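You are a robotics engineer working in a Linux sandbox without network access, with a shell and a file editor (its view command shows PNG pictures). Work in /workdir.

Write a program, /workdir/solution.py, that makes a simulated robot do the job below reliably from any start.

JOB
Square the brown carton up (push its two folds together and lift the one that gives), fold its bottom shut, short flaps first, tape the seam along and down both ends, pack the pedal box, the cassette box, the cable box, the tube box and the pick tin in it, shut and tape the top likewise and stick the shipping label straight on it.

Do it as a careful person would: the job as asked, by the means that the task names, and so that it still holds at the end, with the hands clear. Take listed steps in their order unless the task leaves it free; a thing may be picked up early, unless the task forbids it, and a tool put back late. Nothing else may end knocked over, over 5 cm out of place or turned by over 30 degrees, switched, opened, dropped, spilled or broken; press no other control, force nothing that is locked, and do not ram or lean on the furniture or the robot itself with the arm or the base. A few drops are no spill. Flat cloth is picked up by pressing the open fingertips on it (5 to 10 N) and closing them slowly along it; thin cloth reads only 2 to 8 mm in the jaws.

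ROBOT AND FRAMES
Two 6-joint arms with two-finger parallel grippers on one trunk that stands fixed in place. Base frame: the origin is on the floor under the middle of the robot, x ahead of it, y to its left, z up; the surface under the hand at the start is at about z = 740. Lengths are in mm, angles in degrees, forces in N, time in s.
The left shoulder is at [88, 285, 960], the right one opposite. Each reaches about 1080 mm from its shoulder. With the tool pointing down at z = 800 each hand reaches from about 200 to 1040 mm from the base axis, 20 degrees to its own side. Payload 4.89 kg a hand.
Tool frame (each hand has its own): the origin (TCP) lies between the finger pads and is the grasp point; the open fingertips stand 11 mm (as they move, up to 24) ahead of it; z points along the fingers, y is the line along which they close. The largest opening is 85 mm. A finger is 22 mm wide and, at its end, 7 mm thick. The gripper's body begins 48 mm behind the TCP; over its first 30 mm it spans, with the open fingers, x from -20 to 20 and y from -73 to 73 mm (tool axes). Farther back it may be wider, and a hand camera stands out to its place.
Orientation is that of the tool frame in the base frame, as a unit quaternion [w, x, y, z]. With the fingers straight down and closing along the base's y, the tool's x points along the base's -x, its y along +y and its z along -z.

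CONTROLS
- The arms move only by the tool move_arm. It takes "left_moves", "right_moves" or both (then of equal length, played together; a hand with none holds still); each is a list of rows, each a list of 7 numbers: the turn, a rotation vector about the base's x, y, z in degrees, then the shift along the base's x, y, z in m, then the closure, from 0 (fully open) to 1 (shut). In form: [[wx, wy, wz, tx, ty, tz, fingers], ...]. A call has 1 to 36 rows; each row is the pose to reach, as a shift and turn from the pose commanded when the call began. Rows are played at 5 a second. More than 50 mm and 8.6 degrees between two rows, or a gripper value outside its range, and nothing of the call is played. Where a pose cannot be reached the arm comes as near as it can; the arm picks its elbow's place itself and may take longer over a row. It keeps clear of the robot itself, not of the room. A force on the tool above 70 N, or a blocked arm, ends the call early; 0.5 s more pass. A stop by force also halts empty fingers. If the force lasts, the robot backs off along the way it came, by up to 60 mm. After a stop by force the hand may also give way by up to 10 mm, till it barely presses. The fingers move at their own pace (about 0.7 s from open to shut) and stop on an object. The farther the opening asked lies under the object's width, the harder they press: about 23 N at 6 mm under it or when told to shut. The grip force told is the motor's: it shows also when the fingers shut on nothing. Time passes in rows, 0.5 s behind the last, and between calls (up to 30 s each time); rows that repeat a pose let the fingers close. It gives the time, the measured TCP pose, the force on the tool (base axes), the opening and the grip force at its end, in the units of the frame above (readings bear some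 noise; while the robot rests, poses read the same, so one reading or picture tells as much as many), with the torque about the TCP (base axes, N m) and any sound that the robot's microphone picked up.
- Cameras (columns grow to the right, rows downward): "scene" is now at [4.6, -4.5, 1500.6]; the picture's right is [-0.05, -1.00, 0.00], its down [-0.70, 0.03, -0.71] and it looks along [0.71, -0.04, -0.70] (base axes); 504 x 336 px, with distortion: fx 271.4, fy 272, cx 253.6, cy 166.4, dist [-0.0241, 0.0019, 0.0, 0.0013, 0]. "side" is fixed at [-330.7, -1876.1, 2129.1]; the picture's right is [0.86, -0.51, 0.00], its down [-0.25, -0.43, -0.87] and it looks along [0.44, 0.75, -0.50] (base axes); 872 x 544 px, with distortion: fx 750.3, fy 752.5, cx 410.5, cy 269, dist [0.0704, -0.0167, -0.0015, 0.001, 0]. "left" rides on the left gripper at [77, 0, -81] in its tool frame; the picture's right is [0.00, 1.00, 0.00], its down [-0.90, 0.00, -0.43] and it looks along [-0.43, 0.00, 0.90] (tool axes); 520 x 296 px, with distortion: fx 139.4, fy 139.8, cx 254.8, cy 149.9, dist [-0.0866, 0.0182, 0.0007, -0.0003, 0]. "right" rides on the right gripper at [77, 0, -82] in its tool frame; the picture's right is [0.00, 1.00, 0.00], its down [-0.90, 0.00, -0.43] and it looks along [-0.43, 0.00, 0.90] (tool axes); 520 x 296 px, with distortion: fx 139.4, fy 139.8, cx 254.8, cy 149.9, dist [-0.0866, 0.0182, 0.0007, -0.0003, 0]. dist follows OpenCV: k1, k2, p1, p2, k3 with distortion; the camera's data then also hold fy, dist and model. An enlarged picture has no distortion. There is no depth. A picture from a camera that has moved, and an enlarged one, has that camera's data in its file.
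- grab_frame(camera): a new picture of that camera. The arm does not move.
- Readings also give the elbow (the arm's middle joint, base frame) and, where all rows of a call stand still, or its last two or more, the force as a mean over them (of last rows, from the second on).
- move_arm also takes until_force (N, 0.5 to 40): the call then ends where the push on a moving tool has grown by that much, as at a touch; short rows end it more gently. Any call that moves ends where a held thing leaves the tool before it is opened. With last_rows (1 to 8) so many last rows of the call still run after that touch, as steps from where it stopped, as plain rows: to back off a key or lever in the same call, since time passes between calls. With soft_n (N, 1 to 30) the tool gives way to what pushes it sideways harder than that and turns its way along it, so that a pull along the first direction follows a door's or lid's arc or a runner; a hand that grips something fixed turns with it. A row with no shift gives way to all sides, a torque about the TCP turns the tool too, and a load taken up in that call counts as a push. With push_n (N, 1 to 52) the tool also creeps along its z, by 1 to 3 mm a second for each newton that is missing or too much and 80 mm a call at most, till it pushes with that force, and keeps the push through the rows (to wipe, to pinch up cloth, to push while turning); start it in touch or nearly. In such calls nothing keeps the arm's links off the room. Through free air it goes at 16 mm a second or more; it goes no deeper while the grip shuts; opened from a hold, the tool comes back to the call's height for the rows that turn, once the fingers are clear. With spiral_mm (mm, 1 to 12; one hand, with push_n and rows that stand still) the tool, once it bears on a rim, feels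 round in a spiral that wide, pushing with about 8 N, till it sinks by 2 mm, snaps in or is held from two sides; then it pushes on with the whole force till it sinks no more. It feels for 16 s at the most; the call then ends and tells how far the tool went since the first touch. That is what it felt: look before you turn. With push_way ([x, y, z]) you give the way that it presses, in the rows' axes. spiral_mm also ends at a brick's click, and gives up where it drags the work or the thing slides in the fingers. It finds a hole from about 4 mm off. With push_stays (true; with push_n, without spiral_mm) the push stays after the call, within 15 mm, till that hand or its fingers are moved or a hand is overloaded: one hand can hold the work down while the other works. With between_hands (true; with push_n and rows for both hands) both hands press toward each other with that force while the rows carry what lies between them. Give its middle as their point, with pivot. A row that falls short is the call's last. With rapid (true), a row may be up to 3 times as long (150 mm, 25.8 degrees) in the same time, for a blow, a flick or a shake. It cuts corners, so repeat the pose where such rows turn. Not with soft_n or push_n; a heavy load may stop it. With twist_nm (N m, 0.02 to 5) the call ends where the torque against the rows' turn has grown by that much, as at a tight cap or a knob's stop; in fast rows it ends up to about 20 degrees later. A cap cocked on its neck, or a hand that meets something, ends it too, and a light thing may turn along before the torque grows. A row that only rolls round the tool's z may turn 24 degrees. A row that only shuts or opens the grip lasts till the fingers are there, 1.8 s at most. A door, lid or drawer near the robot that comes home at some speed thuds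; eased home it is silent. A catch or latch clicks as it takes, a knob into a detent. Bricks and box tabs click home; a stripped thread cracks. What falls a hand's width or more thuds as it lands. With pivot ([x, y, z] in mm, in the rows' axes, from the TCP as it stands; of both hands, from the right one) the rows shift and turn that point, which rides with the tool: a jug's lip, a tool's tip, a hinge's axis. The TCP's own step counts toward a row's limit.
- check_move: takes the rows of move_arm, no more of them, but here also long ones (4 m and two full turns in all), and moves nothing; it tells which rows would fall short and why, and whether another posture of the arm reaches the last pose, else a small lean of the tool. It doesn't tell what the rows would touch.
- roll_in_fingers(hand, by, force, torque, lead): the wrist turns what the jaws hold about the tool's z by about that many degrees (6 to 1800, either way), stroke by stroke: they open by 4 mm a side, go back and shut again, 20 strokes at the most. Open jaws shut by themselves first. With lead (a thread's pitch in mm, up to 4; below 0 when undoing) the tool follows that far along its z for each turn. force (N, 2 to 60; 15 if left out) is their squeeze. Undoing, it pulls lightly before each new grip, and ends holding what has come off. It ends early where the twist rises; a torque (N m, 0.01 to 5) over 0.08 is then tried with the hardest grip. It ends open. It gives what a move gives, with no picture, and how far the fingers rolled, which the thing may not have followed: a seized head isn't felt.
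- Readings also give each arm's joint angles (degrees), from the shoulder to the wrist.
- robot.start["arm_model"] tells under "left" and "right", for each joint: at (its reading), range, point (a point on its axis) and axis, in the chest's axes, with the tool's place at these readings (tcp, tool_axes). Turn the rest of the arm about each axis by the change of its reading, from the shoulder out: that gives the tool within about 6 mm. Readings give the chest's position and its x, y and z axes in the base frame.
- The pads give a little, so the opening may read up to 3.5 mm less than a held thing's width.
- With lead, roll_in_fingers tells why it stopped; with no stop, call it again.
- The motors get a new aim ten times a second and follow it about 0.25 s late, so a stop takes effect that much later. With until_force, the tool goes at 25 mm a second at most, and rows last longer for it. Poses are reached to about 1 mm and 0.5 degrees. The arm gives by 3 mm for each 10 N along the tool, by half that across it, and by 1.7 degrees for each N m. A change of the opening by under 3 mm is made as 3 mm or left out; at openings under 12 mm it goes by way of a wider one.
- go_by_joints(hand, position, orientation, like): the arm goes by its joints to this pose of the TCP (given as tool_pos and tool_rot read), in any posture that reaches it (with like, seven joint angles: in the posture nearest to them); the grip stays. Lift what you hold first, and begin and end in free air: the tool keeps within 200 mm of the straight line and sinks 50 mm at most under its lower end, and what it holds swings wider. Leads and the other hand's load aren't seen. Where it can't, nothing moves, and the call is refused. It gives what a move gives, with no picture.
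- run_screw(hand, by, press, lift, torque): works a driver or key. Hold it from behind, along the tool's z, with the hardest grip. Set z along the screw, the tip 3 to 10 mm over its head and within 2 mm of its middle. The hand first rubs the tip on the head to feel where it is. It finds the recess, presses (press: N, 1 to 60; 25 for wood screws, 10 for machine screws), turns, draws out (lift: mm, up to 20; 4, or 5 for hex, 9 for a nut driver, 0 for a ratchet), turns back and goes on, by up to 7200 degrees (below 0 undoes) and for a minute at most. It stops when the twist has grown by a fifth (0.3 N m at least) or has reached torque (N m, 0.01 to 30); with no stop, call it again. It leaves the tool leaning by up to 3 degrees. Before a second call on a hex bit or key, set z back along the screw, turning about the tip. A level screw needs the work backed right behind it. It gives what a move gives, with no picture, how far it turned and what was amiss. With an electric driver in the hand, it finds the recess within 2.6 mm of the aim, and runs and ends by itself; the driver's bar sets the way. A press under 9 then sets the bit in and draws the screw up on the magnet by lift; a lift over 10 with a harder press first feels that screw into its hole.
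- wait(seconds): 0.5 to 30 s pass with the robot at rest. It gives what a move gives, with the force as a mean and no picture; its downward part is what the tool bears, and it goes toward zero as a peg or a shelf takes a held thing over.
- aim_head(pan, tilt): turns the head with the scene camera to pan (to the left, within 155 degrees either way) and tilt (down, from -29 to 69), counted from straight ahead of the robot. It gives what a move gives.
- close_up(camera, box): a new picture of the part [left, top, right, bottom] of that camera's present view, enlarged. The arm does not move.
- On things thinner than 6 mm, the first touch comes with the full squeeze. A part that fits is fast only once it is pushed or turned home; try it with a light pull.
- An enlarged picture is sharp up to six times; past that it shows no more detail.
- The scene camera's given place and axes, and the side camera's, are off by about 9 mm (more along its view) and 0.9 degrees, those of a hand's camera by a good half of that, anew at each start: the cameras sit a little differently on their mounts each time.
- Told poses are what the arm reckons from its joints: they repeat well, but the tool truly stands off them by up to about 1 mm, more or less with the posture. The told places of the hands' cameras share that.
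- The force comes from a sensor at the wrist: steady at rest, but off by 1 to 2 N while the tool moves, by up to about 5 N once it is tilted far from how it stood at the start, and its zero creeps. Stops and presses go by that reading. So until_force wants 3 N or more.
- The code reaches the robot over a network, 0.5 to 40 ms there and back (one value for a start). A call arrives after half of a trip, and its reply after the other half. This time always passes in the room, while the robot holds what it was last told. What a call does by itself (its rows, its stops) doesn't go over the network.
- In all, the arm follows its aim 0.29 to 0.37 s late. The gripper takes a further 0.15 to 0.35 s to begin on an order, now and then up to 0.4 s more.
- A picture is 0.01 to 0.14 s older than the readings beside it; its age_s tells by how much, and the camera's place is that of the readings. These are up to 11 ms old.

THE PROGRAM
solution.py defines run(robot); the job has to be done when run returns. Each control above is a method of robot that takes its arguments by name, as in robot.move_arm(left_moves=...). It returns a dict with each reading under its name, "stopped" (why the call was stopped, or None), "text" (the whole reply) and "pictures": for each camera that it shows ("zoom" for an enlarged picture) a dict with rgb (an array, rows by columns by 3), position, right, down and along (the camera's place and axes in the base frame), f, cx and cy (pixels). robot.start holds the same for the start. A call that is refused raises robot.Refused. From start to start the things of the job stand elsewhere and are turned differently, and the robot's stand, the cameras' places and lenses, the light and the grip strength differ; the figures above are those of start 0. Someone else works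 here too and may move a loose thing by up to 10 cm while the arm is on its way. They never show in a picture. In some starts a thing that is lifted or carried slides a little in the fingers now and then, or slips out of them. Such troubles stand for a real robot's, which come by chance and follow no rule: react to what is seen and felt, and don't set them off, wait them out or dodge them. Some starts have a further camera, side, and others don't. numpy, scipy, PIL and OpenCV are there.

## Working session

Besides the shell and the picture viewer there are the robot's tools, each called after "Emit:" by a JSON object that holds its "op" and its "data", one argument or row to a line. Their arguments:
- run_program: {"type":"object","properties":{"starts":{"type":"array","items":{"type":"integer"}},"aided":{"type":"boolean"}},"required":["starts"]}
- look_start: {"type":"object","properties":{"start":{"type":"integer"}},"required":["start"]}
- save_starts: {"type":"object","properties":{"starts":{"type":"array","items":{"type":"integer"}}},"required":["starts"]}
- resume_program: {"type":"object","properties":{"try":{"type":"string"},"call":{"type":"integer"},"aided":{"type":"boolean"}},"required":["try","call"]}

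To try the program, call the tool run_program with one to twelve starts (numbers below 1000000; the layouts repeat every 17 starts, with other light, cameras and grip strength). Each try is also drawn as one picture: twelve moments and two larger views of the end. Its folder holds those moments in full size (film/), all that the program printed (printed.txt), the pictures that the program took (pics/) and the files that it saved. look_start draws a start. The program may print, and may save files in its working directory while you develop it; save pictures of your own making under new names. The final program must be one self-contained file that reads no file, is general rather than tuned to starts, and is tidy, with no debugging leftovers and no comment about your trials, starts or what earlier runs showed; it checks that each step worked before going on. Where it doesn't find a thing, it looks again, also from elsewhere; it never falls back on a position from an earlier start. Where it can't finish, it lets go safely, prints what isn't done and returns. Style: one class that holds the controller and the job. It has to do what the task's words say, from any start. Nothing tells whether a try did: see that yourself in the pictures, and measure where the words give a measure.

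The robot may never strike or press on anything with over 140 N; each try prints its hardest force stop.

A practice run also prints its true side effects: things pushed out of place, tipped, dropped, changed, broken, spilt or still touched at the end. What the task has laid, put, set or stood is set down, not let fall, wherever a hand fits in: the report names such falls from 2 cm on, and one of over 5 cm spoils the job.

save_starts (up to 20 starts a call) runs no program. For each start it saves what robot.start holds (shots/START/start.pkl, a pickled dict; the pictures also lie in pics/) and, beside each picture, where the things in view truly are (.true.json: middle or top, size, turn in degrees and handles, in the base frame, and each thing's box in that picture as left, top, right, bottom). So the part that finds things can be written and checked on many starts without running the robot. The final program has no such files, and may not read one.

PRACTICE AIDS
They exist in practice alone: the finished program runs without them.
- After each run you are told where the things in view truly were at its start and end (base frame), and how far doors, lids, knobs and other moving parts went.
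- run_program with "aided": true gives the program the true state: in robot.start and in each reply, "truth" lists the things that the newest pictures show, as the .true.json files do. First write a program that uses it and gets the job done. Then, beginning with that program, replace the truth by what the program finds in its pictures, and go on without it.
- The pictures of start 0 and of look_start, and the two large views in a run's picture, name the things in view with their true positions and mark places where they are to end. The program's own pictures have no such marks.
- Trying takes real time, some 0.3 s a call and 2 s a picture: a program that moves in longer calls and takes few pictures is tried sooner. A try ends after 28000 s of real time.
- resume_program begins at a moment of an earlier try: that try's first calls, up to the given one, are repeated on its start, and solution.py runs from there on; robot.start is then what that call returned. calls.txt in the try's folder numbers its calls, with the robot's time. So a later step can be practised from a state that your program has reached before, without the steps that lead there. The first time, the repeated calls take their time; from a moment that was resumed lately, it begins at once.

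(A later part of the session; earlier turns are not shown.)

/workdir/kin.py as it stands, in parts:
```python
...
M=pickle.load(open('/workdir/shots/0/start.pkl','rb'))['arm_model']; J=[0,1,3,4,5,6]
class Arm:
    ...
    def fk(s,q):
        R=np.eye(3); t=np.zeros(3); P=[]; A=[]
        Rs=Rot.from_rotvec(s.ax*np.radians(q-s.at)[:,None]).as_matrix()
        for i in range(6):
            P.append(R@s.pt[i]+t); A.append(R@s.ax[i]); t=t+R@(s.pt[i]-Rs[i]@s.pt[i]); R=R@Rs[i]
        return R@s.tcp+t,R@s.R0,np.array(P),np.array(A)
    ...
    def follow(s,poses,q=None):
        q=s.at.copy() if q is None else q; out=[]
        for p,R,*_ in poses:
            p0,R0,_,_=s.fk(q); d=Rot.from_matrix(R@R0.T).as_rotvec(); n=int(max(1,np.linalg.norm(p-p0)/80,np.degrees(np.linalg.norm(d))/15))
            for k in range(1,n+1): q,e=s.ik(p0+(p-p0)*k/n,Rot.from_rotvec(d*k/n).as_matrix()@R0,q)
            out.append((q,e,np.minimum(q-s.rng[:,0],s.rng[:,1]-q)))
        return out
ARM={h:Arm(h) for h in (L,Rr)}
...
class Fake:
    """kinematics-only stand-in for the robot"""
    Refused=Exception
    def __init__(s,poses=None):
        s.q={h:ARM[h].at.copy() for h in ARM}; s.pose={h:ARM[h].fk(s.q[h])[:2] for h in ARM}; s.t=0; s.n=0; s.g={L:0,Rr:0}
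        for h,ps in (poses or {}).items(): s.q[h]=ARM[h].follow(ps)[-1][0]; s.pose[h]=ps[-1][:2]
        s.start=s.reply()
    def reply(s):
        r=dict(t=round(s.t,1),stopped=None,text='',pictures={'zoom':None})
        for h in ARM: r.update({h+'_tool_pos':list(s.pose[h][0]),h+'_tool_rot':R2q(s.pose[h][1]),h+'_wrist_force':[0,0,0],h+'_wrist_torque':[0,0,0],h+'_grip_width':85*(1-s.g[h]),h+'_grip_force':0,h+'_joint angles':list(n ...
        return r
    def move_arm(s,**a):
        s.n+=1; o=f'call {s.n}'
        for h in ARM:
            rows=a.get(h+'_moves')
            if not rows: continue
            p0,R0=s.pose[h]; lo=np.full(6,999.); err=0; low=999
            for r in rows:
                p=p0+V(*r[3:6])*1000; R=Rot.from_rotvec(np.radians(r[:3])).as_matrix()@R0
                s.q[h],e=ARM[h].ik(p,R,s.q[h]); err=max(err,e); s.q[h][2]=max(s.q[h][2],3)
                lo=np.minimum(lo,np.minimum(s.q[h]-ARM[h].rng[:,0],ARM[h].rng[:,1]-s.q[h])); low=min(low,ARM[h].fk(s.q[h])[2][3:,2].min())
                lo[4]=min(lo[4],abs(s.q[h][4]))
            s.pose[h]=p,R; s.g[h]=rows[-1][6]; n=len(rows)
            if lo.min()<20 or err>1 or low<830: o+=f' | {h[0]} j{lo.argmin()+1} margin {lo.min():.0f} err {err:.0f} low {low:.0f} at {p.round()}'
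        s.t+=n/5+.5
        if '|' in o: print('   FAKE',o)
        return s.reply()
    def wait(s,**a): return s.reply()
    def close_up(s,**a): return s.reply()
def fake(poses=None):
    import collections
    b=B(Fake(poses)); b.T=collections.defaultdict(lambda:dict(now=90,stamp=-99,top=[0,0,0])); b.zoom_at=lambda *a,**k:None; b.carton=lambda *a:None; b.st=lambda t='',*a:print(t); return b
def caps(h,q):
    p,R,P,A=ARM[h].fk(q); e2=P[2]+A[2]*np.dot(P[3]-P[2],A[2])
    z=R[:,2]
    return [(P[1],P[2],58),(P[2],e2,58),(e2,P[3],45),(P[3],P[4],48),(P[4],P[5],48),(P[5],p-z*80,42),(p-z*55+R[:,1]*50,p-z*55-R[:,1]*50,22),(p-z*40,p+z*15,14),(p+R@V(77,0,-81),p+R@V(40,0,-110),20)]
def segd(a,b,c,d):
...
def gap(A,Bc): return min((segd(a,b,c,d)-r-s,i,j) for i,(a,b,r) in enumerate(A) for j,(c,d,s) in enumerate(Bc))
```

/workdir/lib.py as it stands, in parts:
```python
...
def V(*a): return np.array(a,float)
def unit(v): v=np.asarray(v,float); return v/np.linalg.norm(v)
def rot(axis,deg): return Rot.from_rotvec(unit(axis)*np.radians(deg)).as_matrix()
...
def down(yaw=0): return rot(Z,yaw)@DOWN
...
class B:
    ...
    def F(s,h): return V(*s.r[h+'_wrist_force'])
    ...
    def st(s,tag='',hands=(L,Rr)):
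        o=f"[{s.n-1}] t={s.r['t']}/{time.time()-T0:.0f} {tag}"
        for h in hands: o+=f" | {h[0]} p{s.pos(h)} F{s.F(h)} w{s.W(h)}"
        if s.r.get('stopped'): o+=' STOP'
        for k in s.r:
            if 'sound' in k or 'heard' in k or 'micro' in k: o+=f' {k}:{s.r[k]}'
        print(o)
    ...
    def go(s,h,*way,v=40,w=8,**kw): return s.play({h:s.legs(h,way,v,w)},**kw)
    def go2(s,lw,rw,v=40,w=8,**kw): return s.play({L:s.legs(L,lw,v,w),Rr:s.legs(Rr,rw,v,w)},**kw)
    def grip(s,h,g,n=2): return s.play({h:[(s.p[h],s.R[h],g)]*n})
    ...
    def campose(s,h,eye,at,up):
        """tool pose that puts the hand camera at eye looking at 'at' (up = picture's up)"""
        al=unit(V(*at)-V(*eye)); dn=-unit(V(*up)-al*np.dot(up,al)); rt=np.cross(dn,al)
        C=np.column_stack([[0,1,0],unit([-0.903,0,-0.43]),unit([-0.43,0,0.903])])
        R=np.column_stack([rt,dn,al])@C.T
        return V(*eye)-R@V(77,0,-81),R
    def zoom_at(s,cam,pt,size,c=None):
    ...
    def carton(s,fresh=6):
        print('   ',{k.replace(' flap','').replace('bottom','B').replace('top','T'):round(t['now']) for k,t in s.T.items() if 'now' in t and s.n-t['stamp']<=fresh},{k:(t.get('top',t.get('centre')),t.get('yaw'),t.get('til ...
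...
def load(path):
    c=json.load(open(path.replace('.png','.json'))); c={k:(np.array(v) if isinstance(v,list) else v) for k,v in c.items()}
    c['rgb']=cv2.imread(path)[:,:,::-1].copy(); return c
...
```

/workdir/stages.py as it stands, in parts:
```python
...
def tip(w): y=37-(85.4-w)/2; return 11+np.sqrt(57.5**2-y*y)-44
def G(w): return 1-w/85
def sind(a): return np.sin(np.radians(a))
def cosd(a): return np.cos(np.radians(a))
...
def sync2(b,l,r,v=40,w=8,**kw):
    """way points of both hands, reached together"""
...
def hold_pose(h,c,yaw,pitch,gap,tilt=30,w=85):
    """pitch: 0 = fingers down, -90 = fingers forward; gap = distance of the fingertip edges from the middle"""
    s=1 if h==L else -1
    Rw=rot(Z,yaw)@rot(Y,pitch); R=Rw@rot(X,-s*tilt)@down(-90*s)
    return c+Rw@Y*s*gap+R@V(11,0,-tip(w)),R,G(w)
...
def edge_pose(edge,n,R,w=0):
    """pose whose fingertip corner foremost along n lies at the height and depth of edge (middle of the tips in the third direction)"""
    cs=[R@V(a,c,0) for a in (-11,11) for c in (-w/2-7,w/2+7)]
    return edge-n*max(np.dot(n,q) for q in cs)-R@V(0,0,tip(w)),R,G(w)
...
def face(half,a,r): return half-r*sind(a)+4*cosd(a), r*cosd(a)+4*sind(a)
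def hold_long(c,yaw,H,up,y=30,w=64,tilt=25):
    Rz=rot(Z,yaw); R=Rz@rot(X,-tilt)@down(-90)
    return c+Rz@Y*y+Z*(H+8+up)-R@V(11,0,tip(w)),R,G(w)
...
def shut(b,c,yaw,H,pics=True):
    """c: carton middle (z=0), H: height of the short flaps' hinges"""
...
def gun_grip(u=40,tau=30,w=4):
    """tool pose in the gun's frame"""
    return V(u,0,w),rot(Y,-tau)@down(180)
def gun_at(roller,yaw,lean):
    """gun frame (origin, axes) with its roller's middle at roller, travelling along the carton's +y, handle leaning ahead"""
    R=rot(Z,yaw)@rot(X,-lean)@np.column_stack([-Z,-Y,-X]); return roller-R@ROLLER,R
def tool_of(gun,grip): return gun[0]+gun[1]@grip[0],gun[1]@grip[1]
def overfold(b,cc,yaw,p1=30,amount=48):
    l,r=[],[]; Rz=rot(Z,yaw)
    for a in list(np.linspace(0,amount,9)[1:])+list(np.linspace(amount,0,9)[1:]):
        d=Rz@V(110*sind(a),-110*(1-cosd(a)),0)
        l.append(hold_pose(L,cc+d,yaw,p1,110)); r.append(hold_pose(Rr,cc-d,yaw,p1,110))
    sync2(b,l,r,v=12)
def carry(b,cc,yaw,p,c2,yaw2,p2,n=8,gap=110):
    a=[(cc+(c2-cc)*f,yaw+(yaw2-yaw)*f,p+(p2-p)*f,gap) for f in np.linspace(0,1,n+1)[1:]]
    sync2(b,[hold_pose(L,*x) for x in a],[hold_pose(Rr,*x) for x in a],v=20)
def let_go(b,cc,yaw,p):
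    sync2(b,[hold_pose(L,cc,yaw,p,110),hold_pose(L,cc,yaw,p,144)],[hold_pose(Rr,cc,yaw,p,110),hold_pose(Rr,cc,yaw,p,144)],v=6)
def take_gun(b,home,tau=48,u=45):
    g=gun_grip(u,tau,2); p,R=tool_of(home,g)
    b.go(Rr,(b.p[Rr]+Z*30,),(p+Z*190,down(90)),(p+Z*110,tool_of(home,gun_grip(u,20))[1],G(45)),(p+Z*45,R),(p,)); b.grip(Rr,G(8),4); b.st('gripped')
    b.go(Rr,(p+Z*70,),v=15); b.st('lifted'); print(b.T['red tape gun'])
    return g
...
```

```bash
cd /workdir && cat > tmp/t3.py <<'EOF'
import sys; sys.path.insert(0,'/workdir')
from stages import *
from kin import *
import re
yaw=29; Rz=rot(Z,yaw); top=V(685,9,921); g=gun_grip(45,48,2)
def P(y,z,l): return tool_of(gun_at(top+Rz@V(0,y,z),yaw,l),g)
data=[]
for l in open('runs/033_start0/printed.txt'):
    m=re.match(r"(\d+) (\d+) (\d+) (-\d+) \['right', 'row 6'.*short by ([\d.]+)",l)
    if m: data.append([float(x) for x in m.groups()])
full=np.linalg.norm(P(60,10,20)[0]-P(114,10,40)[0]); print(full)
def segd2(a,b,c,d):
    t=np.linspace(0,1,41)[:,None]; Pp=a+(b-a)*t; u=d-c; s=np.clip((Pp-c)@u/(u@u+1e-9),0,1)
    return np.linalg.norm(Pp-(c+s[:,None]*u),axis=1).min()
D=[]
for ey,out,left,spin,sh in data:
    R=Rz@rot(Y,out)@rot(X,-left)@down(spin); p=top+Rz@V(60,ey,0)-R@V(0,0,24)
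    ql=ARM[L].follow([(p,R)],V(16.1,26.7,95.1,139.8,72.3,-43.4))[-1][0]; f=1-sh/full
    qr=ARM[Rr].follow([P(60+54*f,10,20+20*f)],V(17.3,17.7,91.9,151.3,82.8,-7.8))[-1][0]
    A,Bc=caps(L,ql),caps(Rr,qr)
    D.append([[segd2(a,b,c,d) for c,d,_ in Bc] for a,b,_ in A])
D=np.array(D); print(D.mean(0).round()); print(D.std(0).round())
print(ARM[L].fk(ql)[2].round(),ARM[Rr].fk(qr)[2].round()); print(M['left']['point'],M['left']['axis'])
EOF
python3 tmp/t3.py
```

```text
118.47371960063569
[[598. 631. 389. 277. 268. 280. 304. 343. 313.]
 [667. 667. 395. 298. 277. 281. 306. 344. 317.]
 [667. 667. 362. 289. 218. 216. 194. 218. 249.]
 [724. 724. 339. 339. 240. 193. 170. 146. 241.]
 [724. 724. 339. 339. 240. 193. 170. 137. 241.]
 [748. 748. 373. 373. 317. 256. 228. 164. 273.]
 [717. 717. 346. 346. 300. 239. 212. 148. 242.]
 [734. 734. 374. 374. 337. 276. 250. 183. 275.]
 [773. 773. 394. 394. 328. 267. 239. 175. 285.]]
[[ 2. 16. 15. 11. 18. 25. 42. 38. 28.]
 [23. 23. 18. 16. 24. 26. 44. 39. 31.]
 [23. 23. 27. 20. 27. 28. 25. 29. 26.]
 [49. 49. 49. 49. 47. 46. 46. 38. 46.]
 [49. 49. 49. 49. 47. 46. 46. 37. 46.]
 [25. 25. 25. 25. 25. 24. 25. 22. 19.]
 [30. 30. 25. 25. 15. 15. 15. 15. 17.]
 [13. 13. 13. 13. 12. 12. 12. 12. 11.]
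 [33. 33. 33. 33. 32. 32. 33. 32. 33.]]
[[  60.  420.  960.]
 [  63.  282.  960.]
 [ 345.  419. 1275.]
 [ 706.  427. 1123.]
 [ 709.  300. 1123.]
 [ 760.  225. 1013.]] [[  60. -420.  960.]
 [ -41. -326.  960.]
 [ 203. -256. 1325.]
 [ 455.   15. 1197.]
 [ 362.  101. 1197.]
 [ 493.  156. 1197.]]
[[60.0, 420.0, 0.0], [88.2, 284.9, 0.0], [88.2, 284.9, 0.0], [163.5, 434.5, 412.0], [544.2, 514.1, 363.2], [570.2, 389.8, 363.2], [668.1, 410.2, 263.2]] [[0.0, 0.0, -1.0], [-0.2047, 0.9788, 0.0], [0.0, 0.0, 0.0], [-0.2047, 0.9788, 0.0], [0.2047, -0.9788, 0.0], [0.9788, 0.2047, 0.0003], [-0.0003, 0.0001, 1.0]]
```

```bash
cd /workdir && cat >> tmp/t3.py <<'EOF'
print()
def chain(h,q):
    p,R,P,A=ARM[h].fk(q); e2=P[2]+A[2]*np.dot(P[3]-P[2],A[2]); w3=p-R[:,2]*242
    return dict(up=(P[1],P[2]),fore=(e2,P[3]),w1=(P[3],P[4]),w2=(P[4],w3),w3=(w3,p-R[:,2]*142),hand=(p-R[:,2]*142,p))
for ey,out,left,spin,sh in data:
    if spin!=-90: continue
    R=Rz@rot(Y,out)@rot(X,-left)@down(spin); p=top+Rz@V(60,ey,0)-R@V(0,0,24)
    ql=ARM[L].follow([(p,R)],V(16.1,26.7,95.1,139.8,72.3,-43.4))[-1][0]; f=1-sh/full
    qr=ARM[Rr].follow([P(60+54*f,10,20+20*f)],V(17.3,17.7,91.9,151.3,82.8,-7.8))[-1][0]
    A,Bc=chain(L,ql),chain(Rr,qr); o,Rg=gun_at(top+Rz@V(0,60+54*f,10),yaw,20+20*f)
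    Bc['handle']=(o+Rg@V(-58,0,0),o+Rg@V(70,0,0)); Bc['roll']=(o+Rg@V(128,27,0),)*2
    print(ey,out,left,sh,sorted((round(segd2(*A[a],*Bc[c])),a,c) for a in A for c in Bc)[:5])
EOF
python3 tmp/t3.py | tail -17
```

```text
[[60.0, 420.0, 0.0], [88.2, 284.9, 0.0], [88.2, 284.9, 0.0], [163.5, 434.5, 412.0], [544.2, 514.1, 363.2], [570.2, 389.8, 363.2], [668.1, 410.2, 263.2]] [[0.0, 0.0, -1.0], [-0.2047, 0.9788, 0.0], [0.0, 0.0, 0.0], [-0.2047, 0.9788, 0.0], [0.2047, -0.9788, 0.0], [0.9788, 0.2047, 0.0003], [-0.0003, 0.0001, 1.0]]

20.0 20.0 15.0 46.0 [(85, 'w1', 'handle'), (85, 'w2', 'handle'), (99, 'w1', 'hand'), (99, 'w2', 'hand'), (112, 'hand', 'roll')]
20.0 20.0 30.0 23.0 [(57, 'w1', 'handle'), (57, 'w2', 'handle'), (70, 'w1', 'hand'), (70, 'w2', 'hand'), (106, 'hand', 'roll')]
20.0 35.0 0.0 69.0 [(133, 'fore', 'handle'), (138, 'hand', 'roll'), (166, 'w3', 'roll'), (173, 'w1', 'handle'), (173, 'w2', 'handle')]
20.0 35.0 15.0 60.0 [(132, 'hand', 'roll'), (136, 'w1', 'handle'), (136, 'w2', 'handle'), (145, 'w1', 'hand'), (145, 'w2', 'hand')]
20.0 35.0 30.0 49.0 [(113, 'w1', 'handle'), (113, 'w2', 'handle'), (122, 'w1', 'hand'), (122, 'w2', 'hand'), (128, 'hand', 'roll')]
20.0 50.0 15.0 58.0 [(150, 'hand', 'roll'), (177, 'fore', 'handle'), (187, 'w3', 'roll'), (194, 'w1', 'handle'), (194, 'w2', 'handle')]
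20.0 50.0 30.0 54.0 [(145, 'hand', 'roll'), (165, 'w1', 'handle'), (165, 'w2', 'handle'), (169, 'w1', 'hand'), (169, 'w2', 'hand')]
70.0 20.0 0.0 52.0 [(104, 'hand', 'roll'), (104, 'w1', 'handle'), (104, 'w2', 'handle'), (117, 'fore', 'handle'), (122, 'w1', 'hand')]
70.0 20.0 15.0 20.0 [(78, 'w1', 'handle'), (78, 'w2', 'handle'), (102, 'w1', 'hand'), (102, 'w2', 'hand'), (103, 'hand', 'roll')]
70.0 35.0 0.0 63.0 [(125, 'hand', 'roll'), (153, 'fore', 'handle'), (155, 'w1', 'handle'), (155, 'w2', 'handle'), (156, 'w3', 'roll')]
70.0 35.0 15.0 53.0 [(124, 'hand', 'roll'), (130, 'w1', 'handle'), (130, 'w2', 'handle'), (148, 'w1', 'hand'), (148, 'w2', 'hand')]
70.0 35.0 30.0 33.0 [(116, 'w1', 'handle'), (116, 'w2', 'handle'), (124, 'hand', 'roll'), (135, 'w1', 'hand'), (135, 'w2', 'hand')]
70.0 50.0 0.0 48.0 [(141, 'hand', 'roll'), (162, 'fore', 'handle'), (184, 'hand', 'handle'), (191, 'w3', 'roll'), (206, 'hand', 'hand')]
70.0 50.0 15.0 56.0 [(139, 'hand', 'roll'), (175, 'hand', 'handle'), (186, 'w3', 'roll'), (190, 'w1', 'handle'), (190, 'w2', 'handle')]
70.0 50.0 30.0 46.0 [(139, 'hand', 'roll'), (170, 'hand', 'handle'), (172, 'w1', 'handle'), (172, 'w2', 'handle'), (182, 'w1', 'hand')]
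```

```bash
cd /workdir && python3 - <<'EOF'
s=open('kin.py').read()
a=s.index('def caps'); b=s.index('def segd')
s=s[:a]+'''def caps(h,q):
    p,R,P,A=ARM[h].fk(q); e1=P[2]+A[2]*np.dot(P[1]-P[2],A[2]); z=R[:,2]; w3=p-z*242; w=unit(w3-P[4]); v=unit(P[4]-P[3])
    return [(P[1],e1,55),(e1,P[2],58),(P[2],P[3],42),(P[3]-v*15,P[4],42),(P[4]-w*15,w3,42),(w3-z*15,p-z*100,42),(p-z*60+R[:,1]*48,p-z*60-R[:,1]*48,22),(p-z*40,p+z*12,14),(p+R@V(80,0,-100),p+R@V(40,0,-120),18)]
'''+s[b:]
open('kin.py','w').write(s)
s=open('tmp/t3.py').read()
s=s[:s.index('D=[]')]+'''
for ey,out,left,spin,sh in data:
    if spin!=-90: continue
    R=Rz@rot(Y,out)@rot(X,-left)@down(spin); p=top+Rz@V(60,ey,0)-R@V(0,0,24)
    ql=ARM[L].follow([(p,R)],V(16.1,26.7,95.1,139.8,72.3,-43.4))[-1][0]; f=1-sh/full
    qr=ARM[Rr].follow([P(60+54*f,10,20+20*f)],V(17.3,17.7,91.9,151.3,82.8,-7.8))[-1][0]
    A,Bc=caps(L,ql),caps(Rr,qr)
    print(ey,out,left,sh,sorted((round(segd2(a,b,c,d)-r-s),i,j) for i,(a,b,r) in enumerate(A) for j,(c,d,s) in enumerate(Bc))[:4])
'''
open('tmp/t3.py','w').write(s)
EOF
python3 tmp/t3.py
```

```text
118.47371960063569
20.0 20.0 15.0 46.0 [(28, 1, 5), (31, 0, 5), (35, 4, 7), (38, 4, 6)]
20.0 20.0 30.0 23.0 [(8, 4, 7), (13, 3, 7), (24, 4, 6), (34, 1, 5)]
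20.0 35.0 0.0 69.0 [(26, 1, 4), (27, 1, 5), (29, 0, 4), (30, 0, 5)]
20.0 35.0 15.0 60.0 [(24, 1, 5), (27, 0, 5), (28, 1, 4), (31, 0, 4)]
20.0 35.0 30.0 49.0 [(38, 1, 5), (41, 0, 5), (47, 1, 4), (50, 0, 4)]
20.0 50.0 15.0 58.0 [(27, 1, 5), (30, 0, 5), (30, 1, 4), (33, 0, 4)]
20.0 50.0 30.0 54.0 [(32, 1, 5), (35, 0, 5), (36, 1, 4), (39, 0, 4)]
70.0 20.0 0.0 52.0 [(25, 1, 5), (28, 0, 5), (35, 1, 4), (38, 0, 4)]
70.0 20.0 15.0 20.0 [(33, 1, 5), (36, 0, 5), (37, 4, 6), (39, 4, 7)]
70.0 35.0 0.0 63.0 [(22, 1, 5), (24, 1, 4), (25, 0, 5), (27, 0, 4)]
70.0 35.0 15.0 53.0 [(36, 1, 5), (39, 0, 5), (44, 1, 4), (47, 0, 4)]
70.0 35.0 30.0 33.0 [(44, 1, 5), (47, 0, 5), (55, 1, 4), (58, 0, 4)]
70.0 50.0 0.0 48.0 [(19, 1, 5), (22, 0, 5), (36, 1, 4), (39, 0, 4)]
70.0 50.0 15.0 56.0 [(34, 1, 4), (34, 1, 5), (37, 0, 4), (37, 0, 5)]
70.0 50.0 30.0 46.0 [(41, 1, 5), (44, 0, 5), (47, 1, 4), (50, 0, 4)]
```

```bash
cd /workdir
cat > tmp/t2.py <<'EOF'
import sys; sys.path.insert(0,'/workdir')
from stages import *
from kin import *
import itertools
from multiprocessing import Pool
g=gun_grip(45,48,2)
def guncaps(gun):
    o,R=gun; P=lambda u,v,w=0:o+R@V(u,v,w)
    return [(P(-52,0),P(70,0),18),(P(128,27,-2),P(128,27,2),60),(P(233,-33,-20),P(233,-33,20),14),(P(180,0),P(225,-25),28)]
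def job(a):
  yaw,cxs,cy=a
  Rz=rot(Z,yaw); cases=[]; rerr=0; rm=[]
  for cx in cxs:
    for top in (921,850):
        c=V(cx,cy,top); way=[(-140,-55,-5),(-110,10,0),(0,10,10),(60,10,25),(114,10,42),(126,-10,50),(126,-62,50),(126,-66,40)]
        guns=[gun_at(c+Rz@V(0,y,z),yaw,l) for y,z,l in way]
        out=ARM[Rr].follow([(V(700,-276,950),down(90))]+[tool_of(x,g) for x in guns])[1:]
        rerr=max(rerr,max(o[1] for o in out)); rm.append(np.min([o[2] for o in out],0))
        cases.append((c,[(caps(Rr,o[0]),guncaps(x)) for o,x in zip(out[3:],guns[3:])]))
  best=[]
  for ey,az,tilt in itertools.product((30,60,90),(0,20,40,60,80),(15,30,45,60,70)):
   for spin in (0,):
    R=Rz@rot(Z,az)@rot(Y,tilt)@down(180); worst=999; wg=999
    for c,obs in cases:
        p=c+Rz@V(62,ey,0)-R@V(0,0,24)+Z*5
        q,e,mm=ARM[L].follow([(c+Z*60,down(-90)),(p,R)])[-1]
        if e>1 or mm[:5].min()<8 or q[2]<15 or abs(q[4])<12: worst=-999; break
        A=caps(L,q)[:6]+caps(L,q)[7:8]; worst=min(worst,min(gap(A,o)[0]-35 for o,_ in obs)); wg=min(wg,min(gap(A,o)[0] for _,o in obs))
        if worst<-25: break
    best.append((round(min(worst,wg)),round(worst),round(wg),ey,az,tilt))
  return f'{a} rerr {rerr:.0f} {np.min(rm,0).round()} {sorted(best)[::-1][:4]}'
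if __name__=='__main__':
    for r in Pool(4).map(job,[(y,(690,735),cy) for y in (15,28,38,48,60) for cy in (-40,20)]): print(r)
EOF
nproc; time python3 tmp/t2.py
```

```text
2
(15, (690, 735), -40) rerr 0 [117.  52.  47. 101.  21. 167.] [(-15, -15, -5, 90, 60, 45), (-27, -27, 7, 90, 40, 30), (-28, -27, -28, 90, 60, 30), (-30, -30, -10, 60, 60, 45)]
(15, (690, 735), 20) rerr 0 [115.  44.  26. 101.  20. 164.] [(-32, -32, -21, 90, 60, 30), (-34, -34, -11, 60, 60, 45), (-36, -36, 7, 90, 40, 30), (-36, -36, -10, 90, 60, 45)]
(28, (690, 735), -40) rerr 0 [116.  61.  63. 106.  26. 155.] [(-2, -2, 13, 90, 60, 60), (-3, 6, -3, 90, 60, 45), (-3, -3, 1, 60, 60, 45), (-13, -13, 15, 90, 60, 70)]
(28, (690, 735), 20) rerr 0 [113.  55.  57. 107.  25. 160.] [(-5, 2, -5, 90, 60, 45), (-9, -9, 0, 60, 60, 45), (-15, -15, 13, 90, 60, 60), (-21, -21, 7, 90, 40, 30)]
(38, (690, 735), -40) rerr 0 [116.  66.  63.  89.  33. 146.] [(16, 16, 18, 90, 40, 45), (13, 23, 13, 90, 60, 60), (13, 13, 15, 90, 60, 70), (10, 10, 13, 60, 60, 60)]
(38, (690, 735), 20) rerr 0 [113.  61.  69.  98.  31. 150.] [(2, 11, 2, 90, 60, 45), (-2, -2, 7, 90, 40, 30), (-2, -2, 6, 60, 60, 45), (-4, -4, 13, 90, 60, 60)]
(48, (690, 735), -40) rerr 0 [118.  71.  55.  75.  42. 136.] [(31, 40, 31, 30, 20, 70), (30, 38, 30, 30, 20, 60), (29, 30, 29, 30, 20, 45), (28, 55, 28, 30, 40, 70)]
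(48, (690, 735), 20) rerr 0 [114.  67.  64.  83.  39. 140.] [(23, 23, 23, 60, 40, 70), (22, 30, 22, 90, 40, 70), (22, 24, 22, 60, 40, 60), (21, 31, 21, 90, 40, 60)]
(60, (690, 735), -40) rerr 0 [122.  66.  43.  61.  56. 124.] [(33, 88, 33, 30, 0, 70), (32, 96, 32, 30, 0, 60), (31, 128, 31, 30, 20, 70), (31, 96, 31, 30, 0, 45)]
(60, (690, 735), 20) rerr 0 [118.  63.  52.  68.  52. 129.] [(33, 59, 33, 30, 0, 70), (32, 64, 32, 30, 0, 60), (31, 92, 31, 30, 20, 70), (31, 67, 31, 30, 0, 45)]
real	0m15.611s
user	0m29.345s
sys	0m0.164s
```

```bash
cd /workdir && python3 - <<'EOF'
s=open('kin.py').read()
s=s.replace("""        s.t+=n/5+.5
""","""        s.t+=n/5+.5
        if trace[L] or trace[Rr]:
            m=min(gap(caps(L,trace[L][i] if trace[L] else s.q[L]),caps(Rr,trace[Rr][i] if trace[Rr] else s.q[Rr]))+(i,) for i in range(n))
            big=min(gap(caps(L,trace[L][i] if trace[L] else s.q[L])[:3],caps(Rr,trace[Rr][i] if trace[Rr] else s.q[Rr]))[0] for i in range(n))
            if m[0]<s.gapmin or big<45: o+=f' | gap {m[0]:.0f} parts {m[1:]} arm {big:.0f}'
""").replace("s.n+=1; o=f'call {s.n}'","s.n+=1; o=f'call {s.n}'; trace={L:[],Rr:[]}").replace("lo[4]=min(lo[4],abs(s.q[h][4]))","lo[4]=min(lo[4],abs(s.q[h][4])); trace[h].append(s.q[h].copy())").replace("    Refused=Exception","    Refused=Exception; gapmin=15")
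open('kin.py','w').write(s)
EOF
cat > tmp/t1.py <<'EOF'
import sys; sys.path.insert(0,'/workdir')
from stages import *
from kin import *
for cx,cy,yaw,H in ((680,0,28,913),(735,20,48,913),(735,-40,48,913),(690,0,48,913),(735,20,48,842)):
    print('==',cx,cy,yaw,H)
    c=V(cx,cy,0)
    b=fake({h:[hold_pose(h,c+Z*866,yaw,-20,144)] for h in (L,Rr)}); b.st=lambda *a:0
    shut(b,c,yaw,H)
EOF
python3 tmp/t1.py
```

```text
== 680 0 28 913
   FAKE call 8 | gap 9 parts (6, 6, 0) arm 244
== 735 20 48 913
   FAKE call 1 | r j3 margin 1 err 64 low 999 at [845. -79. 994.]
   FAKE call 2 | r j3 margin 1 err 27 low 999 at [779. -20. 931.]
   FAKE call 3 | r j3 margin 9 err 24 low 999 at [ 823.  -59. 1020.]
   FAKE call 4 | r j3 margin 9 err 81 low 999 at [804. -51. 976.]
   FAKE call 5 | r j3 margin 9 err 50 low 999 at [784. -32. 928.]
   FAKE call 6 | r j3 margin 1 err 88 low 944 at [ 703.  -86. 1004.]
   FAKE call 8 | gap 9 parts (6, 6, 0) arm 246
== 735 -40 48 913
   FAKE call 1 | r j3 margin 12 err 46 low 999 at [ 845. -139.  994.]
   FAKE call 2 | r j3 margin 1 err 6 low 999 at [779. -80. 931.]
   FAKE call 3 | r j3 margin 13 err 8 low 999 at [ 823. -119. 1020.]
   FAKE call 4 | r j3 margin 14 err 69 low 999 at [ 804. -111.  976.]
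   FAKE call 5 | r j3 margin 14 err 38 low 999 at [784. -92. 928.]
   FAKE call 6 | r j3 margin 5 err 76 low 999 at [ 703. -146. 1004.]
   FAKE call 8 | gap 9 parts (6, 6, 0) arm 245
== 690 0 48 913
   FAKE call 1 | r j3 margin 1 err 15 low 999 at [800. -99. 994.]
   FAKE call 4 | r j3 margin 7 err 35 low 999 at [759. -71. 976.]
   FAKE call 5 | r j3 margin 6 err 4 low 999 at [739. -52. 928.]
   FAKE call 6 | r j3 margin 1 err 41 low 999 at [ 658. -106. 1004.]
   FAKE call 8 | gap 9 parts (6, 6, 0) arm 245
== 735 20 48 842
   FAKE call 1 | r j3 margin 1 err 32 low 967 at [845. -79. 923.]
   FAKE call 2 | r j3 margin 1 err 0 low 989 at [779. -20. 860.]
   FAKE call 3 | r j3 margin 1 err 0 low 999 at [823. -59. 949.]
   FAKE call 4 | r j3 margin 1 err 66 low 980 at [804. -51. 905.]
   FAKE call 5 | r j3 margin 1 err 40 low 937 at [784. -32. 857.]
   FAKE call 6 | r j3 margin 1 err 77 low 952 at [703. -86. 933.]
   FAKE call 8 | gap 9 parts (6, 6, 0) arm 246
```

```bash
cd /workdir
cat >> stages.py <<'EOF'
def shut2(b,c,yaw,H,near0=0):
    Rz=rot(Z,yaw+180); ex,ey=Rz@X,Rz@Y; w=40
    def S(h,a,back=0,up=0):
        s=1 if h==Rr else -1; t=40 if h==L else 10*min(a,60)/60; R=Rz@rot(X,-t*s)@down(-90*s)
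        d,z=face(110,a,62); n=-s*ey*cosd(a)-Z*sind(a)
        return edge_pose(c+ey*s*(d+back)+Z*(H+z+up)+n*2*a/90,n,R,w)
    def both(seq): return [S(L,*a) for a in seq],[S(Rr,*a) for a in seq]
    sync2(b,*both([(0,22,0),(0,10)]))
    sync2(b,*both([(a,) for a in range(0,101,10)]),v=15); b.st('crease'); b.carton(1)
    RB=Rz@rot(X,55)@down(90)
    def A(a,back=0,up=0,t=14):
        RA=Rz@rot(X,-t)@down(180)
        d,z=face(110,a,63); return c+ex*33+ey*(d+back+2*cosd(a))+Z*(H+z+up)-RA@V(0,-46,tip(85)),RA,0
    def Bs(a,back=0,up=0):
        d,z=face(110,a,58); n=ey*cosd(a)-Z*sind(a)
        return edge_pose(c-ex*6-ey*(d+back)+Z*(H+z+up)+n*3*a/90,n,RB)
    l,r=both([(80,),(60,),(40,),(30,10,25)])
    sync2(b,l+[Bs(35,10,35),Bs(35)],r+[A(35,0,35,0),A(35,t=0)],v=30); b.carton(1)
    seq=list(range(40,91,10))
    sync2(b,[Bs(a) for a in seq+[99]*5],[A(a,t=min(14,(a-35)*.7)) for a in seq+[94]]+[A(94+3*k/4,t=14-3.5*k) for k in range(1,5)],v=15); b.st('pivot'); b.carton(1)
    RB2=Rz@rot(Y,-25)@rot(X,30)@down(90)
    def Bl(a,y=-35,back=0,up=0):
        d,z=face(74,a,68-6*min(a,30)/30); n=ex*cosd(a)-Z*sind(a)
        return edge_pose(c+ey*y-ex*(d+back)+Z*(H+4+z+up)+n*3*a/90,n,RB2)
    p=b.p[L]
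    b.go(L,(p-ey*45+Z*35,),(p-ey*90+Z*40,),Bl(0,-160,30),Bl(0,-35,25),Bl(0,-35,5))
    pA=b.p[Rr]; seq=(0,5,10,15,20,30,40,50,60,70,80,90)
    r=sync2(b,[Bl(a) for a in seq],[(pA-Z*6*min(a,40)/40,) for a in seq],v=15,until_force=14); b.st(f'long1'); b.carton(1)
    if r['stopped']: b.zoom_at('scene',c+Z*H,500); raise SystemExit
    RA2=Rz@rot(X,-25)@down(-90); w=36
    def Al(a,back=0,up=0):
        d,z=face(74,a,65-(65-74+w/2)*np.clip(a,0,60)/60); return c+ey*30+ex*(d-w/2+back)+Z*(H+4+z+up)-RA2@V(11,0,tip(w)),RA2,G(w)
    b.go2([(b.p[L]-Z*7,)],[(b.p[Rr]+Z*100,),Al(near0,12,50),Al(near0,12)],v=40); b.st('B presses'); b.carton(1)
    b.go(Rr,*[Al(a) for a in list(range(near0,91,10))+[94]],v=15,until_force=15); b.st('long2'); b.carton(1)
    b.go(L,(b.p[L]+Z*25-ey*10,),hold_long(c,yaw,H,15,40,40),hold_long(c,yaw,H,-5,40,40),v=20); b.st('left holds')
    b.go(Rr,(b.p[Rr]+Z*30+ey*15,),(b.p[Rr]+Z*50+ey*40+ex*150,)); b.st('held'); b.carton(1)
def side_hold(top,yaw,up=0,az=30,tilt=55,ey=45):
    Rz=rot(Z,yaw); R=Rz@rot(Z,az)@rot(Y,tilt)@down(0)
    return edge_pose(top+Rz@V(58,ey,up),-Z,R)
def tape(b,top,yaw,g):
    Rz=rot(Z,yaw)
    def P(y,z,l): return tool_of(gun_at(top+Rz@V(0,y,z),yaw,l),g)
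    b.go(Rr,(b.p[Rr]+Z*80,),P(-165,-20,-5),P(-145,-55,-5)); b.st('before wall'); F0=b.F(Rr)
    def rep(t): print(t,'F',Rz.T@(b.F(Rr)-F0),'L',Rz.T@b.F(L),b.T['inside']['top'],b.T['inside']['yaw'],[l for l in b.r['text'].split('\n') if 'heard' in l])
    b.go(Rr,P(-121,-55,-5),v=6); rep('wall')
    b.go(Rr,P(-121,-8,-5),P(-118,4,-5),P(-110,10,-5),P(-20,10,0),v=10); rep('top')
    b.go(L,(b.p[L]+Z*20+Rz@V(0,10,0),),side_hold(top,yaw,20)); b.go(L,side_hold(top,yaw,-5),v=6); rep('side hold')
    b.go(Rr,P(60,10,25),P(108,10,42),v=12); rep('end')
    b.go(Rr,P(116,9,45),P(121,4,48),P(122,-6,52),P(122,-62,52),v=6); rep('down')
    for l in (48,45,42,39,36):
        b.go(Rr,P(122,-62,l),w=1.5); rep(l)
        if 'snap' in b.r['text']: break
    b.go(Rr,P(150,-58,l+3),v=10); rep('off')
EOF
cat > solution.py <<'EOF'
import sys; sys.path.insert(0,'/workdir')
from stages import *
def run(robot,b=None,c=V(700,0,0),H=913):
    if b is None: b=B(robot)
    b.cams=pickle.load(open('/workdir/shots/0/start.pkl','rb'))['pictures']
    b.g[L]=b.g[Rr]=0; cc=V(700,0,887); yaw=50; Rz=rot(Z,yaw)
    for h in (L,Rr): b.p[h],b.R[h],_=hold_pose(h,cc,0,30,110)
    overfold(b,cc,0)
    carry(b,cc,0,30,c+Z*880,0,30,n=2); carry(b,c+Z*880,0,30,c+Z*866,0,30,n=3); let_go(b,c+Z*866,0,30); b.carton(1)
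    carry(b,c+Z*866,0,30,c+Z*866,0,-20,gap=140); carry(b,c+Z*866,0,-20,c+Z*866,0,-20,n=1)
    carry(b,c+Z*866,0,-20,c+Z*872,0,-20,n=1); carry(b,c+Z*872,0,-20,c+Z*872,yaw,-20);  carry(b,c+Z*872,yaw,-20,c+Z*866,yaw,-20,n=2); let_go(b,c+Z*866,yaw,-20)
    c=V(*b.T['inside']['top'][:2],0); print(c,b.T['inside'])
    shut2(b,c,yaw,H); c=V(*b.T['inside']['top'][:2],0); print(c,b.T['inside']); yaw=b.T['inside']['yaw']+90
    g=take_gun(b,(V(661,-276,769),rot(Z,-5)))
    tape(b,c+Z*(H+8),yaw,g)
if __name__=='__main__':
    from kin import *
    for c,H in ((V(700,0,0),913),(V(735,20,0),913),(V(735,-40,0),842)):
        print('=====',c,H)
        b=fake({h:[hold_pose(h,V(700,0,887),0,30,110)] for h in (L,Rr)}); b.T['inside']=dict(top=list(c),yaw=-40); run(None,b,c,H)
EOF
python3 solution.py | grep -E "FAKE|==="
```

```text
===== [700.   0.   0.] 913
   FAKE call 16 | gap 14 parts (6, 6, 11) arm 291
   FAKE call 17 | gap 0 parts (6, 6, 0) arm 273
   FAKE call 21 | r j6 margin 0 err 0 low 859 at [ 706. -280.  771.]
   FAKE call 22 | r j6 margin 0 err 0 low 859 at [ 706. -280.  771.]
   FAKE call 23 | r j6 margin 0 err 0 low 873 at [ 706. -280.  841.]
   FAKE call 24 | r j6 margin 0 err 0 low 969 at [ 848. -126. 1050.]
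===== [735.  20.   0.] 913
   FAKE call 16 | gap 14 parts (6, 6, 11) arm 290
   FAKE call 17 | gap 0 parts (6, 6, 0) arm 272
   FAKE call 21 | r j6 margin 0 err 0 low 859 at [ 706. -280.  771.]
   FAKE call 22 | r j6 margin 0 err 0 low 859 at [ 706. -280.  771.]
   FAKE call 23 | r j6 margin 0 err 0 low 873 at [ 706. -280.  841.]
   FAKE call 24 | r j6 margin 0 err 0 low 969 at [ 883. -106. 1050.]
===== [735. -40.   0.] 842
   FAKE call 16 | gap 14 parts (6, 6, 11) arm 292
   FAKE call 17 | gap 0 parts (6, 6, 0) arm 274
   FAKE call 21 | r j6 margin 0 err 0 low 859 at [ 706. -280.  771.]
   FAKE call 22 | r j6 margin 0 err 0 low 859 at [ 706. -280.  771.]
   FAKE call 23 | r j6 margin 0 err 0 low 873 at [ 706. -280.  841.]
   FAKE call 24 | r j6 margin 0 err 0 low 969 at [ 883. -166.  979.]
```

```bash
cd /workdir && sed -i 's/def Bl(a,y=-35,back=0,up=0):/def Bl(a,y=-42,back=0,up=0):/; s/Bl(0,-35,25),Bl(0,-35,5)/Bl(0,-42,25),Bl(0,-42,5)/' stages.py && python3 solution.py | grep -E "FAKE|===" | head -3
```

```text
===== [700.   0.   0.] 913
   FAKE call 17 | gap 5 parts (6, 6, 0) arm 278
   FAKE call 21 | r j6 margin 0 err 0 low 859 at [ 706. -280.  771.]
```

Emit:
{"op": "resume_program", "data": {
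  "try": "012_start0",
  "call": 14,
  "aided": true
}}

```text
start 0: the program ran to its end; ended at 127 s after 35 calls; force stops 0; side effects: wj carton back bottom is still touched; wj gun is still touched; picture: runs/034_start0/film.png
truly, at the start (base frame, mm): pedal box middle [830.0, 388.0, 764.0], turned -84.0 degrees; brown carton inside top [718.0, 59.0, 818.0], turned -93.0 degrees; cassette box middle [740.0, 383.0, 780.0], turned -89.0 degrees; cable box middle [645.0, 387.0, 759.0], turned -83.0 degrees; tube box middle [807.0, 275.0, 762.0], turned 1.0 degrees; pick tin middle [667.0, 273.0, 755.0], turned 7.0 degrees; shipping label middle [735.0, -451.0, 815.0], turned -74.0 degrees; brown carton right bottom flap middle [670.0, -124.0, 744.0], turned to -0.0 degrees (shut 90.0, open 0.0); brown carton back bottom flap middle [667.0, -89.0, 751.0], turned to 0.0 degrees (shut 90.0, open 0.0); red tape gun middle [756.0, -267.0, 769.0], turned -5.0 degrees; brown carton back wall middle [756.0, -93.0, 751.0], turned to 178.0 degrees (shut 90.0, open 0.0); white order tray middle [738.0, 343.0, 746.0], turned -87.0 degrees; brown carton back top flap middle [845.0, -97.0, 751.0], turned to 0.0 degrees (shut 90.0, open 0.0); brown carton front bottom flap middle [674.0, 61.0, 742.0], turned to 0.0 degrees (shut 90.0, open 0.0); label feeder middle [738.0, -451.0, 777.0], turned -74.0 degrees; brown carton left bottom flap middle [680.0, 96.0, 748.0], turned to 0.0 degrees (shut 90.0, open 0.0)
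truly, at the end (base frame, mm): brown carton middle [650.0, -59.0, 866.0], turned -37.0 degrees; pedal box middle [830.0, 388.0, 764.0], turned -84.0 degrees; brown carton inside top [696.0, 2.0, 911.0], turned -37.0 degrees; cassette box middle [740.0, 383.0, 780.0], turned -89.0 degrees; cable box middle [645.0, 387.0, 759.0], turned -83.0 degrees; tube box middle [807.0, 275.0, 762.0], turned 1.0 degrees; pick tin middle [667.0, 273.0, 755.0], turned 7.0 degrees; shipping label middle [735.0, -451.0, 815.0], turned -74.0 degrees; brown carton back bottom flap middle [719.0, 33.0, 917.0], turned to 89.7 degrees (shut 90.0, open 0.0); red tape gun middle [530.0, 133.0, 1000.0], turned -40.0 degrees; brown carton left bottom flap middle [637.0, 47.0, 913.0], turned to 89.7 degrees (shut 90.0, open 0.0); brown carton back wall middle [743.0, 63.0, 866.0], turned to 90.1 degrees (shut 90.0, open 0.0); brown carton left wall middle [607.0, 70.0, 866.0], turned to 89.9 degrees (shut 90.0, open 0.0); brown carton front bottom flap middle [673.0, -28.0, 917.0], turned to 89.8 degrees (shut 90.0, open 0.0); brown carton right bottom flap middle [755.0, -42.0, 913.0], turned to 89.7 degrees (shut 90.0, open 0.0); brown carton back top flap middle [742.0, 63.0, 778.0], turned to 0.7 degrees (shut 90.0, open 0.0)
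truly, parts that move: brown carton right bottom flap turns from 90 (shut) to 0 (open) degrees: -0 at the start, -0 to 99.2 on the way, 89.7 at the end; brown carton back bottom flap turns from 90 (shut) to 0 (open) degrees: 0 at the start, -0.7 to 90.3 on the way, 89.7 at the end; brown carton back wall turns from 90 (shut) to 0 (open) degrees: 178 at the start, 88.7 to 178 on the way, 90.1 at the end; brown carton back top flap turns from 90 (shut) to 0 (open) degrees: 0 at the start, -0.3 to 0.8 on the way, 0.7 at the end; brown carton front bottom flap turns from 90 (shut) to 0 (open) degrees: 0 at the start, -1.5 to 89.8 on the way, 89.8 at the end; brown carton left bottom flap turns from 90 (shut) to 0 (open) degrees: 0 at the start, 0 to 98.4 on the way, 89.7 at the end; brown carton left wall turns from 90 (shut) to 0 (open) degrees: 88.5 at the start, 87.4 to 91.3 on the way, 89.9 at the end; brown carton right wall turns from 90 (shut) to 0 (open) degrees: 88.5 at the start, 87.4 to 91.3 on the way, 89.9 at the end
ll': 87, 'right B': 90, 'left B': 90, 'left T': 0, 'back wall': 93, 'back B': 90, 'front B': -2, 'back T': 0} {'brown carton': ([640.0, -56.0, 866.0], -39.0, 90), 'inside': ([689.0, 4.0, 911.0], -39.0, None)}
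[18] t=80.8/50 long2 | l p[671.2  53.  942.6] F[ 2.2 -1.3 10.4] w0.0 | r p[722.2 -15.8 944.6] F[ 1.2 -0.2  5.5] w36.0
    {'left wall': 87, 'right wall': 87, 'right B': 90, 'left B': 90, 'left T': 0, 'back wall': 93, 'back B': 90, 'front B': 89, 'back T': 0} {'brown carton': ([640.0, -56.0, 866.0], -39.0, 90), 'inside': ([689.0, 3.0, 911.0], -39.0, None)}
[19] t=82.9/53 left holds | l p[668.9  27.6 944. ] F[ 0.5 -1.1  4.6] w39.7 | r p[722.3 -16.  944.3] F[1.5 0.9 4.8] w36.0
[20] t=84.7/55 held | l p[669.3  28.1 945.2] F[0.6 0.3 6.6] w40.3 | r p[ 656.7 -157.7  992.8] F[ 0.9 -0.9  0.4] w36.0
    {'left wall': 88, 'right wall': 88, 'right B': 90, 'left B': 90, 'left T': 0, 'back wall': 92, 'back B': 88, 'front B': 89, 'back T': 0} {'brown carton': ([641.0, -55.0, 866.0], -39.0, 90), 'inside': ([689.0, 4.0, 911.0], -39.0, None)}
[689.   4.   0.] {'name': 'brown carton inside', 'top': [689.0, 4.0, 911.0], 'size': [208.0, 138.0], 'yaw': -39.0, 'stamp': 20}
[22] t=92.4/63 gripped | l p[669.3  28.1 945.2] F[0.9 0.2 7.1] w40.0 | r p[ 705.6 -280.   771.1] F[-1.8 -0.2  2. ] w22.1
[23] t=94.0/65 lifted | l p[669.4  28.1 945.2] F[1.  0.  6.6] w40.0 | r p[ 706.  -280.1  840.3] F[-1.2  1.3 -5. ] w22.1
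{'name': 'red tape gun', 'centre': [756.0, -268.0, 838.0], 'size': [307.0, 125.0, 58.0], 'yaw': -5.0, 'tilt': 0, 'foot_top_z': [809.0, 868.0], 'handles': [[661.0, -277.0, 838.0]], 'stamp': 23}
[24] t=99.3/73 before wall | l p[669.4  28.1 945.3] F[0.8 0.2 6.8] w40.0 | r p[ 839.3 -119.6 1050.6] F[ 0.6 -0.9 -3.4] w22.1
wall F [-0.  -4.8 -0.6] L [0.5 0.2 6.6] [689.0, 4.0, 911.0] -39.0 []
top F [ 0.5 -1.   8.5] L [0.4 1.5 5.3] [689.0, 5.0, 911.0] -39.0 ['heard: rip, rip, rip']
side hold F [ 0.2 -0.7  7.9] L [-0.3 -1.8  7.2] [689.0, 5.0, 911.0] -39.0 []
end F [0.1 1.8 2.4] L [-0.5 -1.7  7.8] [689.0, 5.0, 911.0] -39.0 ['heard: rip, rip, rip, rip']
down F [ 0.3  1.8 -0.8] L [-0.3 -3.5  8.1] [696.0, 2.0, 911.0] -37.0 []
48 F [-0.1  3.1 -1.3] L [ 0.  -3.7  8.1] [696.0, 2.0, 911.0] -37.0 []
45 F [ 0.1  3.  -1.1] L [-0.2 -3.6  8.2] [696.0, 2.0, 911.0] -37.0 []
42 F [-0.5  3.1 -1.4] L [-0.1 -3.4  8.4] [696.0, 2.0, 911.0] -37.0 []
39 F [ 0.6  4.5 -0.5] L [ 0.1 -3.6  7.9] [696.0, 2.0, 911.0] -37.0 ['heard: snap']
off F [ 0.1  1.6 -0.9] L [-0.3 -3.8  7.7] [696.0, 2.0, 911.0] -37.0 []
```

```bash
cd /workdir && tail -12 runs/034_start0/calls.txt | tr '\n' ';' && cat >> stages.py <<'EOF'
def put_gun(b,home,g,top,yaw):
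    Rz=rot(Z,yaw); p,R=tool_of(home,g)
    def P(y,z,l): return tool_of(gun_at(top+Rz@V(0,y,z),yaw,l),g)
    b.go(Rr,P(150,60,35),P(0,80,10),P(-120,80,-5),(p+Z*230,),(p+Z*150,R),(p+Z*15,)); b.go(Rr,(p,),v=5); b.st('gun down')
    b.grip(Rr,G(50),3); b.go(Rr,(p+Z*60,),(p+Z*170,down(90)))
EOF
cat > solution.py <<'EOF'
import sys; sys.path.insert(0,'/workdir')
from stages import *
def run(robot,b=None):
    if b is None: b=B(robot)
    b.cams=pickle.load(open('/workdir/shots/0/start.pkl','rb'))['pictures']
    b.g[Rr]=G(8); b.g[L]=1; g=gun_grip(45,48,2); top=V(696,2,921); yaw=53
    b.go(L,(b.p[L]+V(30,60,60),),(V(740,330,1050),down(0)))
    put_gun(b,(V(661,-276,769),rot(Z,-5)),g,top,yaw)
    b.zoom_at('scene',top-Z*40,420)
    b.go(L,b.campose(L,top+V(-150,220,120),top-Z*40,Z)); b.zoom_at(L,top-Z*30+V(-80,60,0),280)
if __name__=='__main__':
    from kin import *
    g=gun_grip(45,48,2); top=V(696,2,921)
    b=fake({L:[(top+Z*50,down(0)),side_hold(top,51)],Rr:[(V(700,-276,950),down(90)),tool_of(gun_at(top,51,0),g),tool_of(gun_at(top+rot(Z,51)@V(0,150,-58),51,42),g)]}); run(None,b)
EOF
python3 solution.py | grep -E "FAKE|==="
```

```text
38 99.3 s move_arm;39 100.8 s move_arm;40 105.2 s move_arm;41 109.5 s move_arm;42 111.2 s move_arm;43 116.6 s move_arm;44 121.3 s move_arm;45 122.5 s move_arm;46 123.6 s move_arm;47 124.6 s move_arm;48 125.7 s move_arm;49 127.2 s move_arm;   FAKE call 3 | r j6 margin 0 err 0 low 874 at [ 706. -280.  786.]
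   FAKE call 4 | r j6 margin 0 err 0 low 859 at [ 706. -280.  771.]
   FAKE call 5 | r j6 margin 0 err 0 low 859 at [ 706. -280.  771.]
   FAKE call 6 | r j6 margin 0 err 0 low 889 at [ 706. -280.  941.]
   FAKE call 7 | l j6 margin 8 err 0 low 883 at [587. 162. 957.]
```

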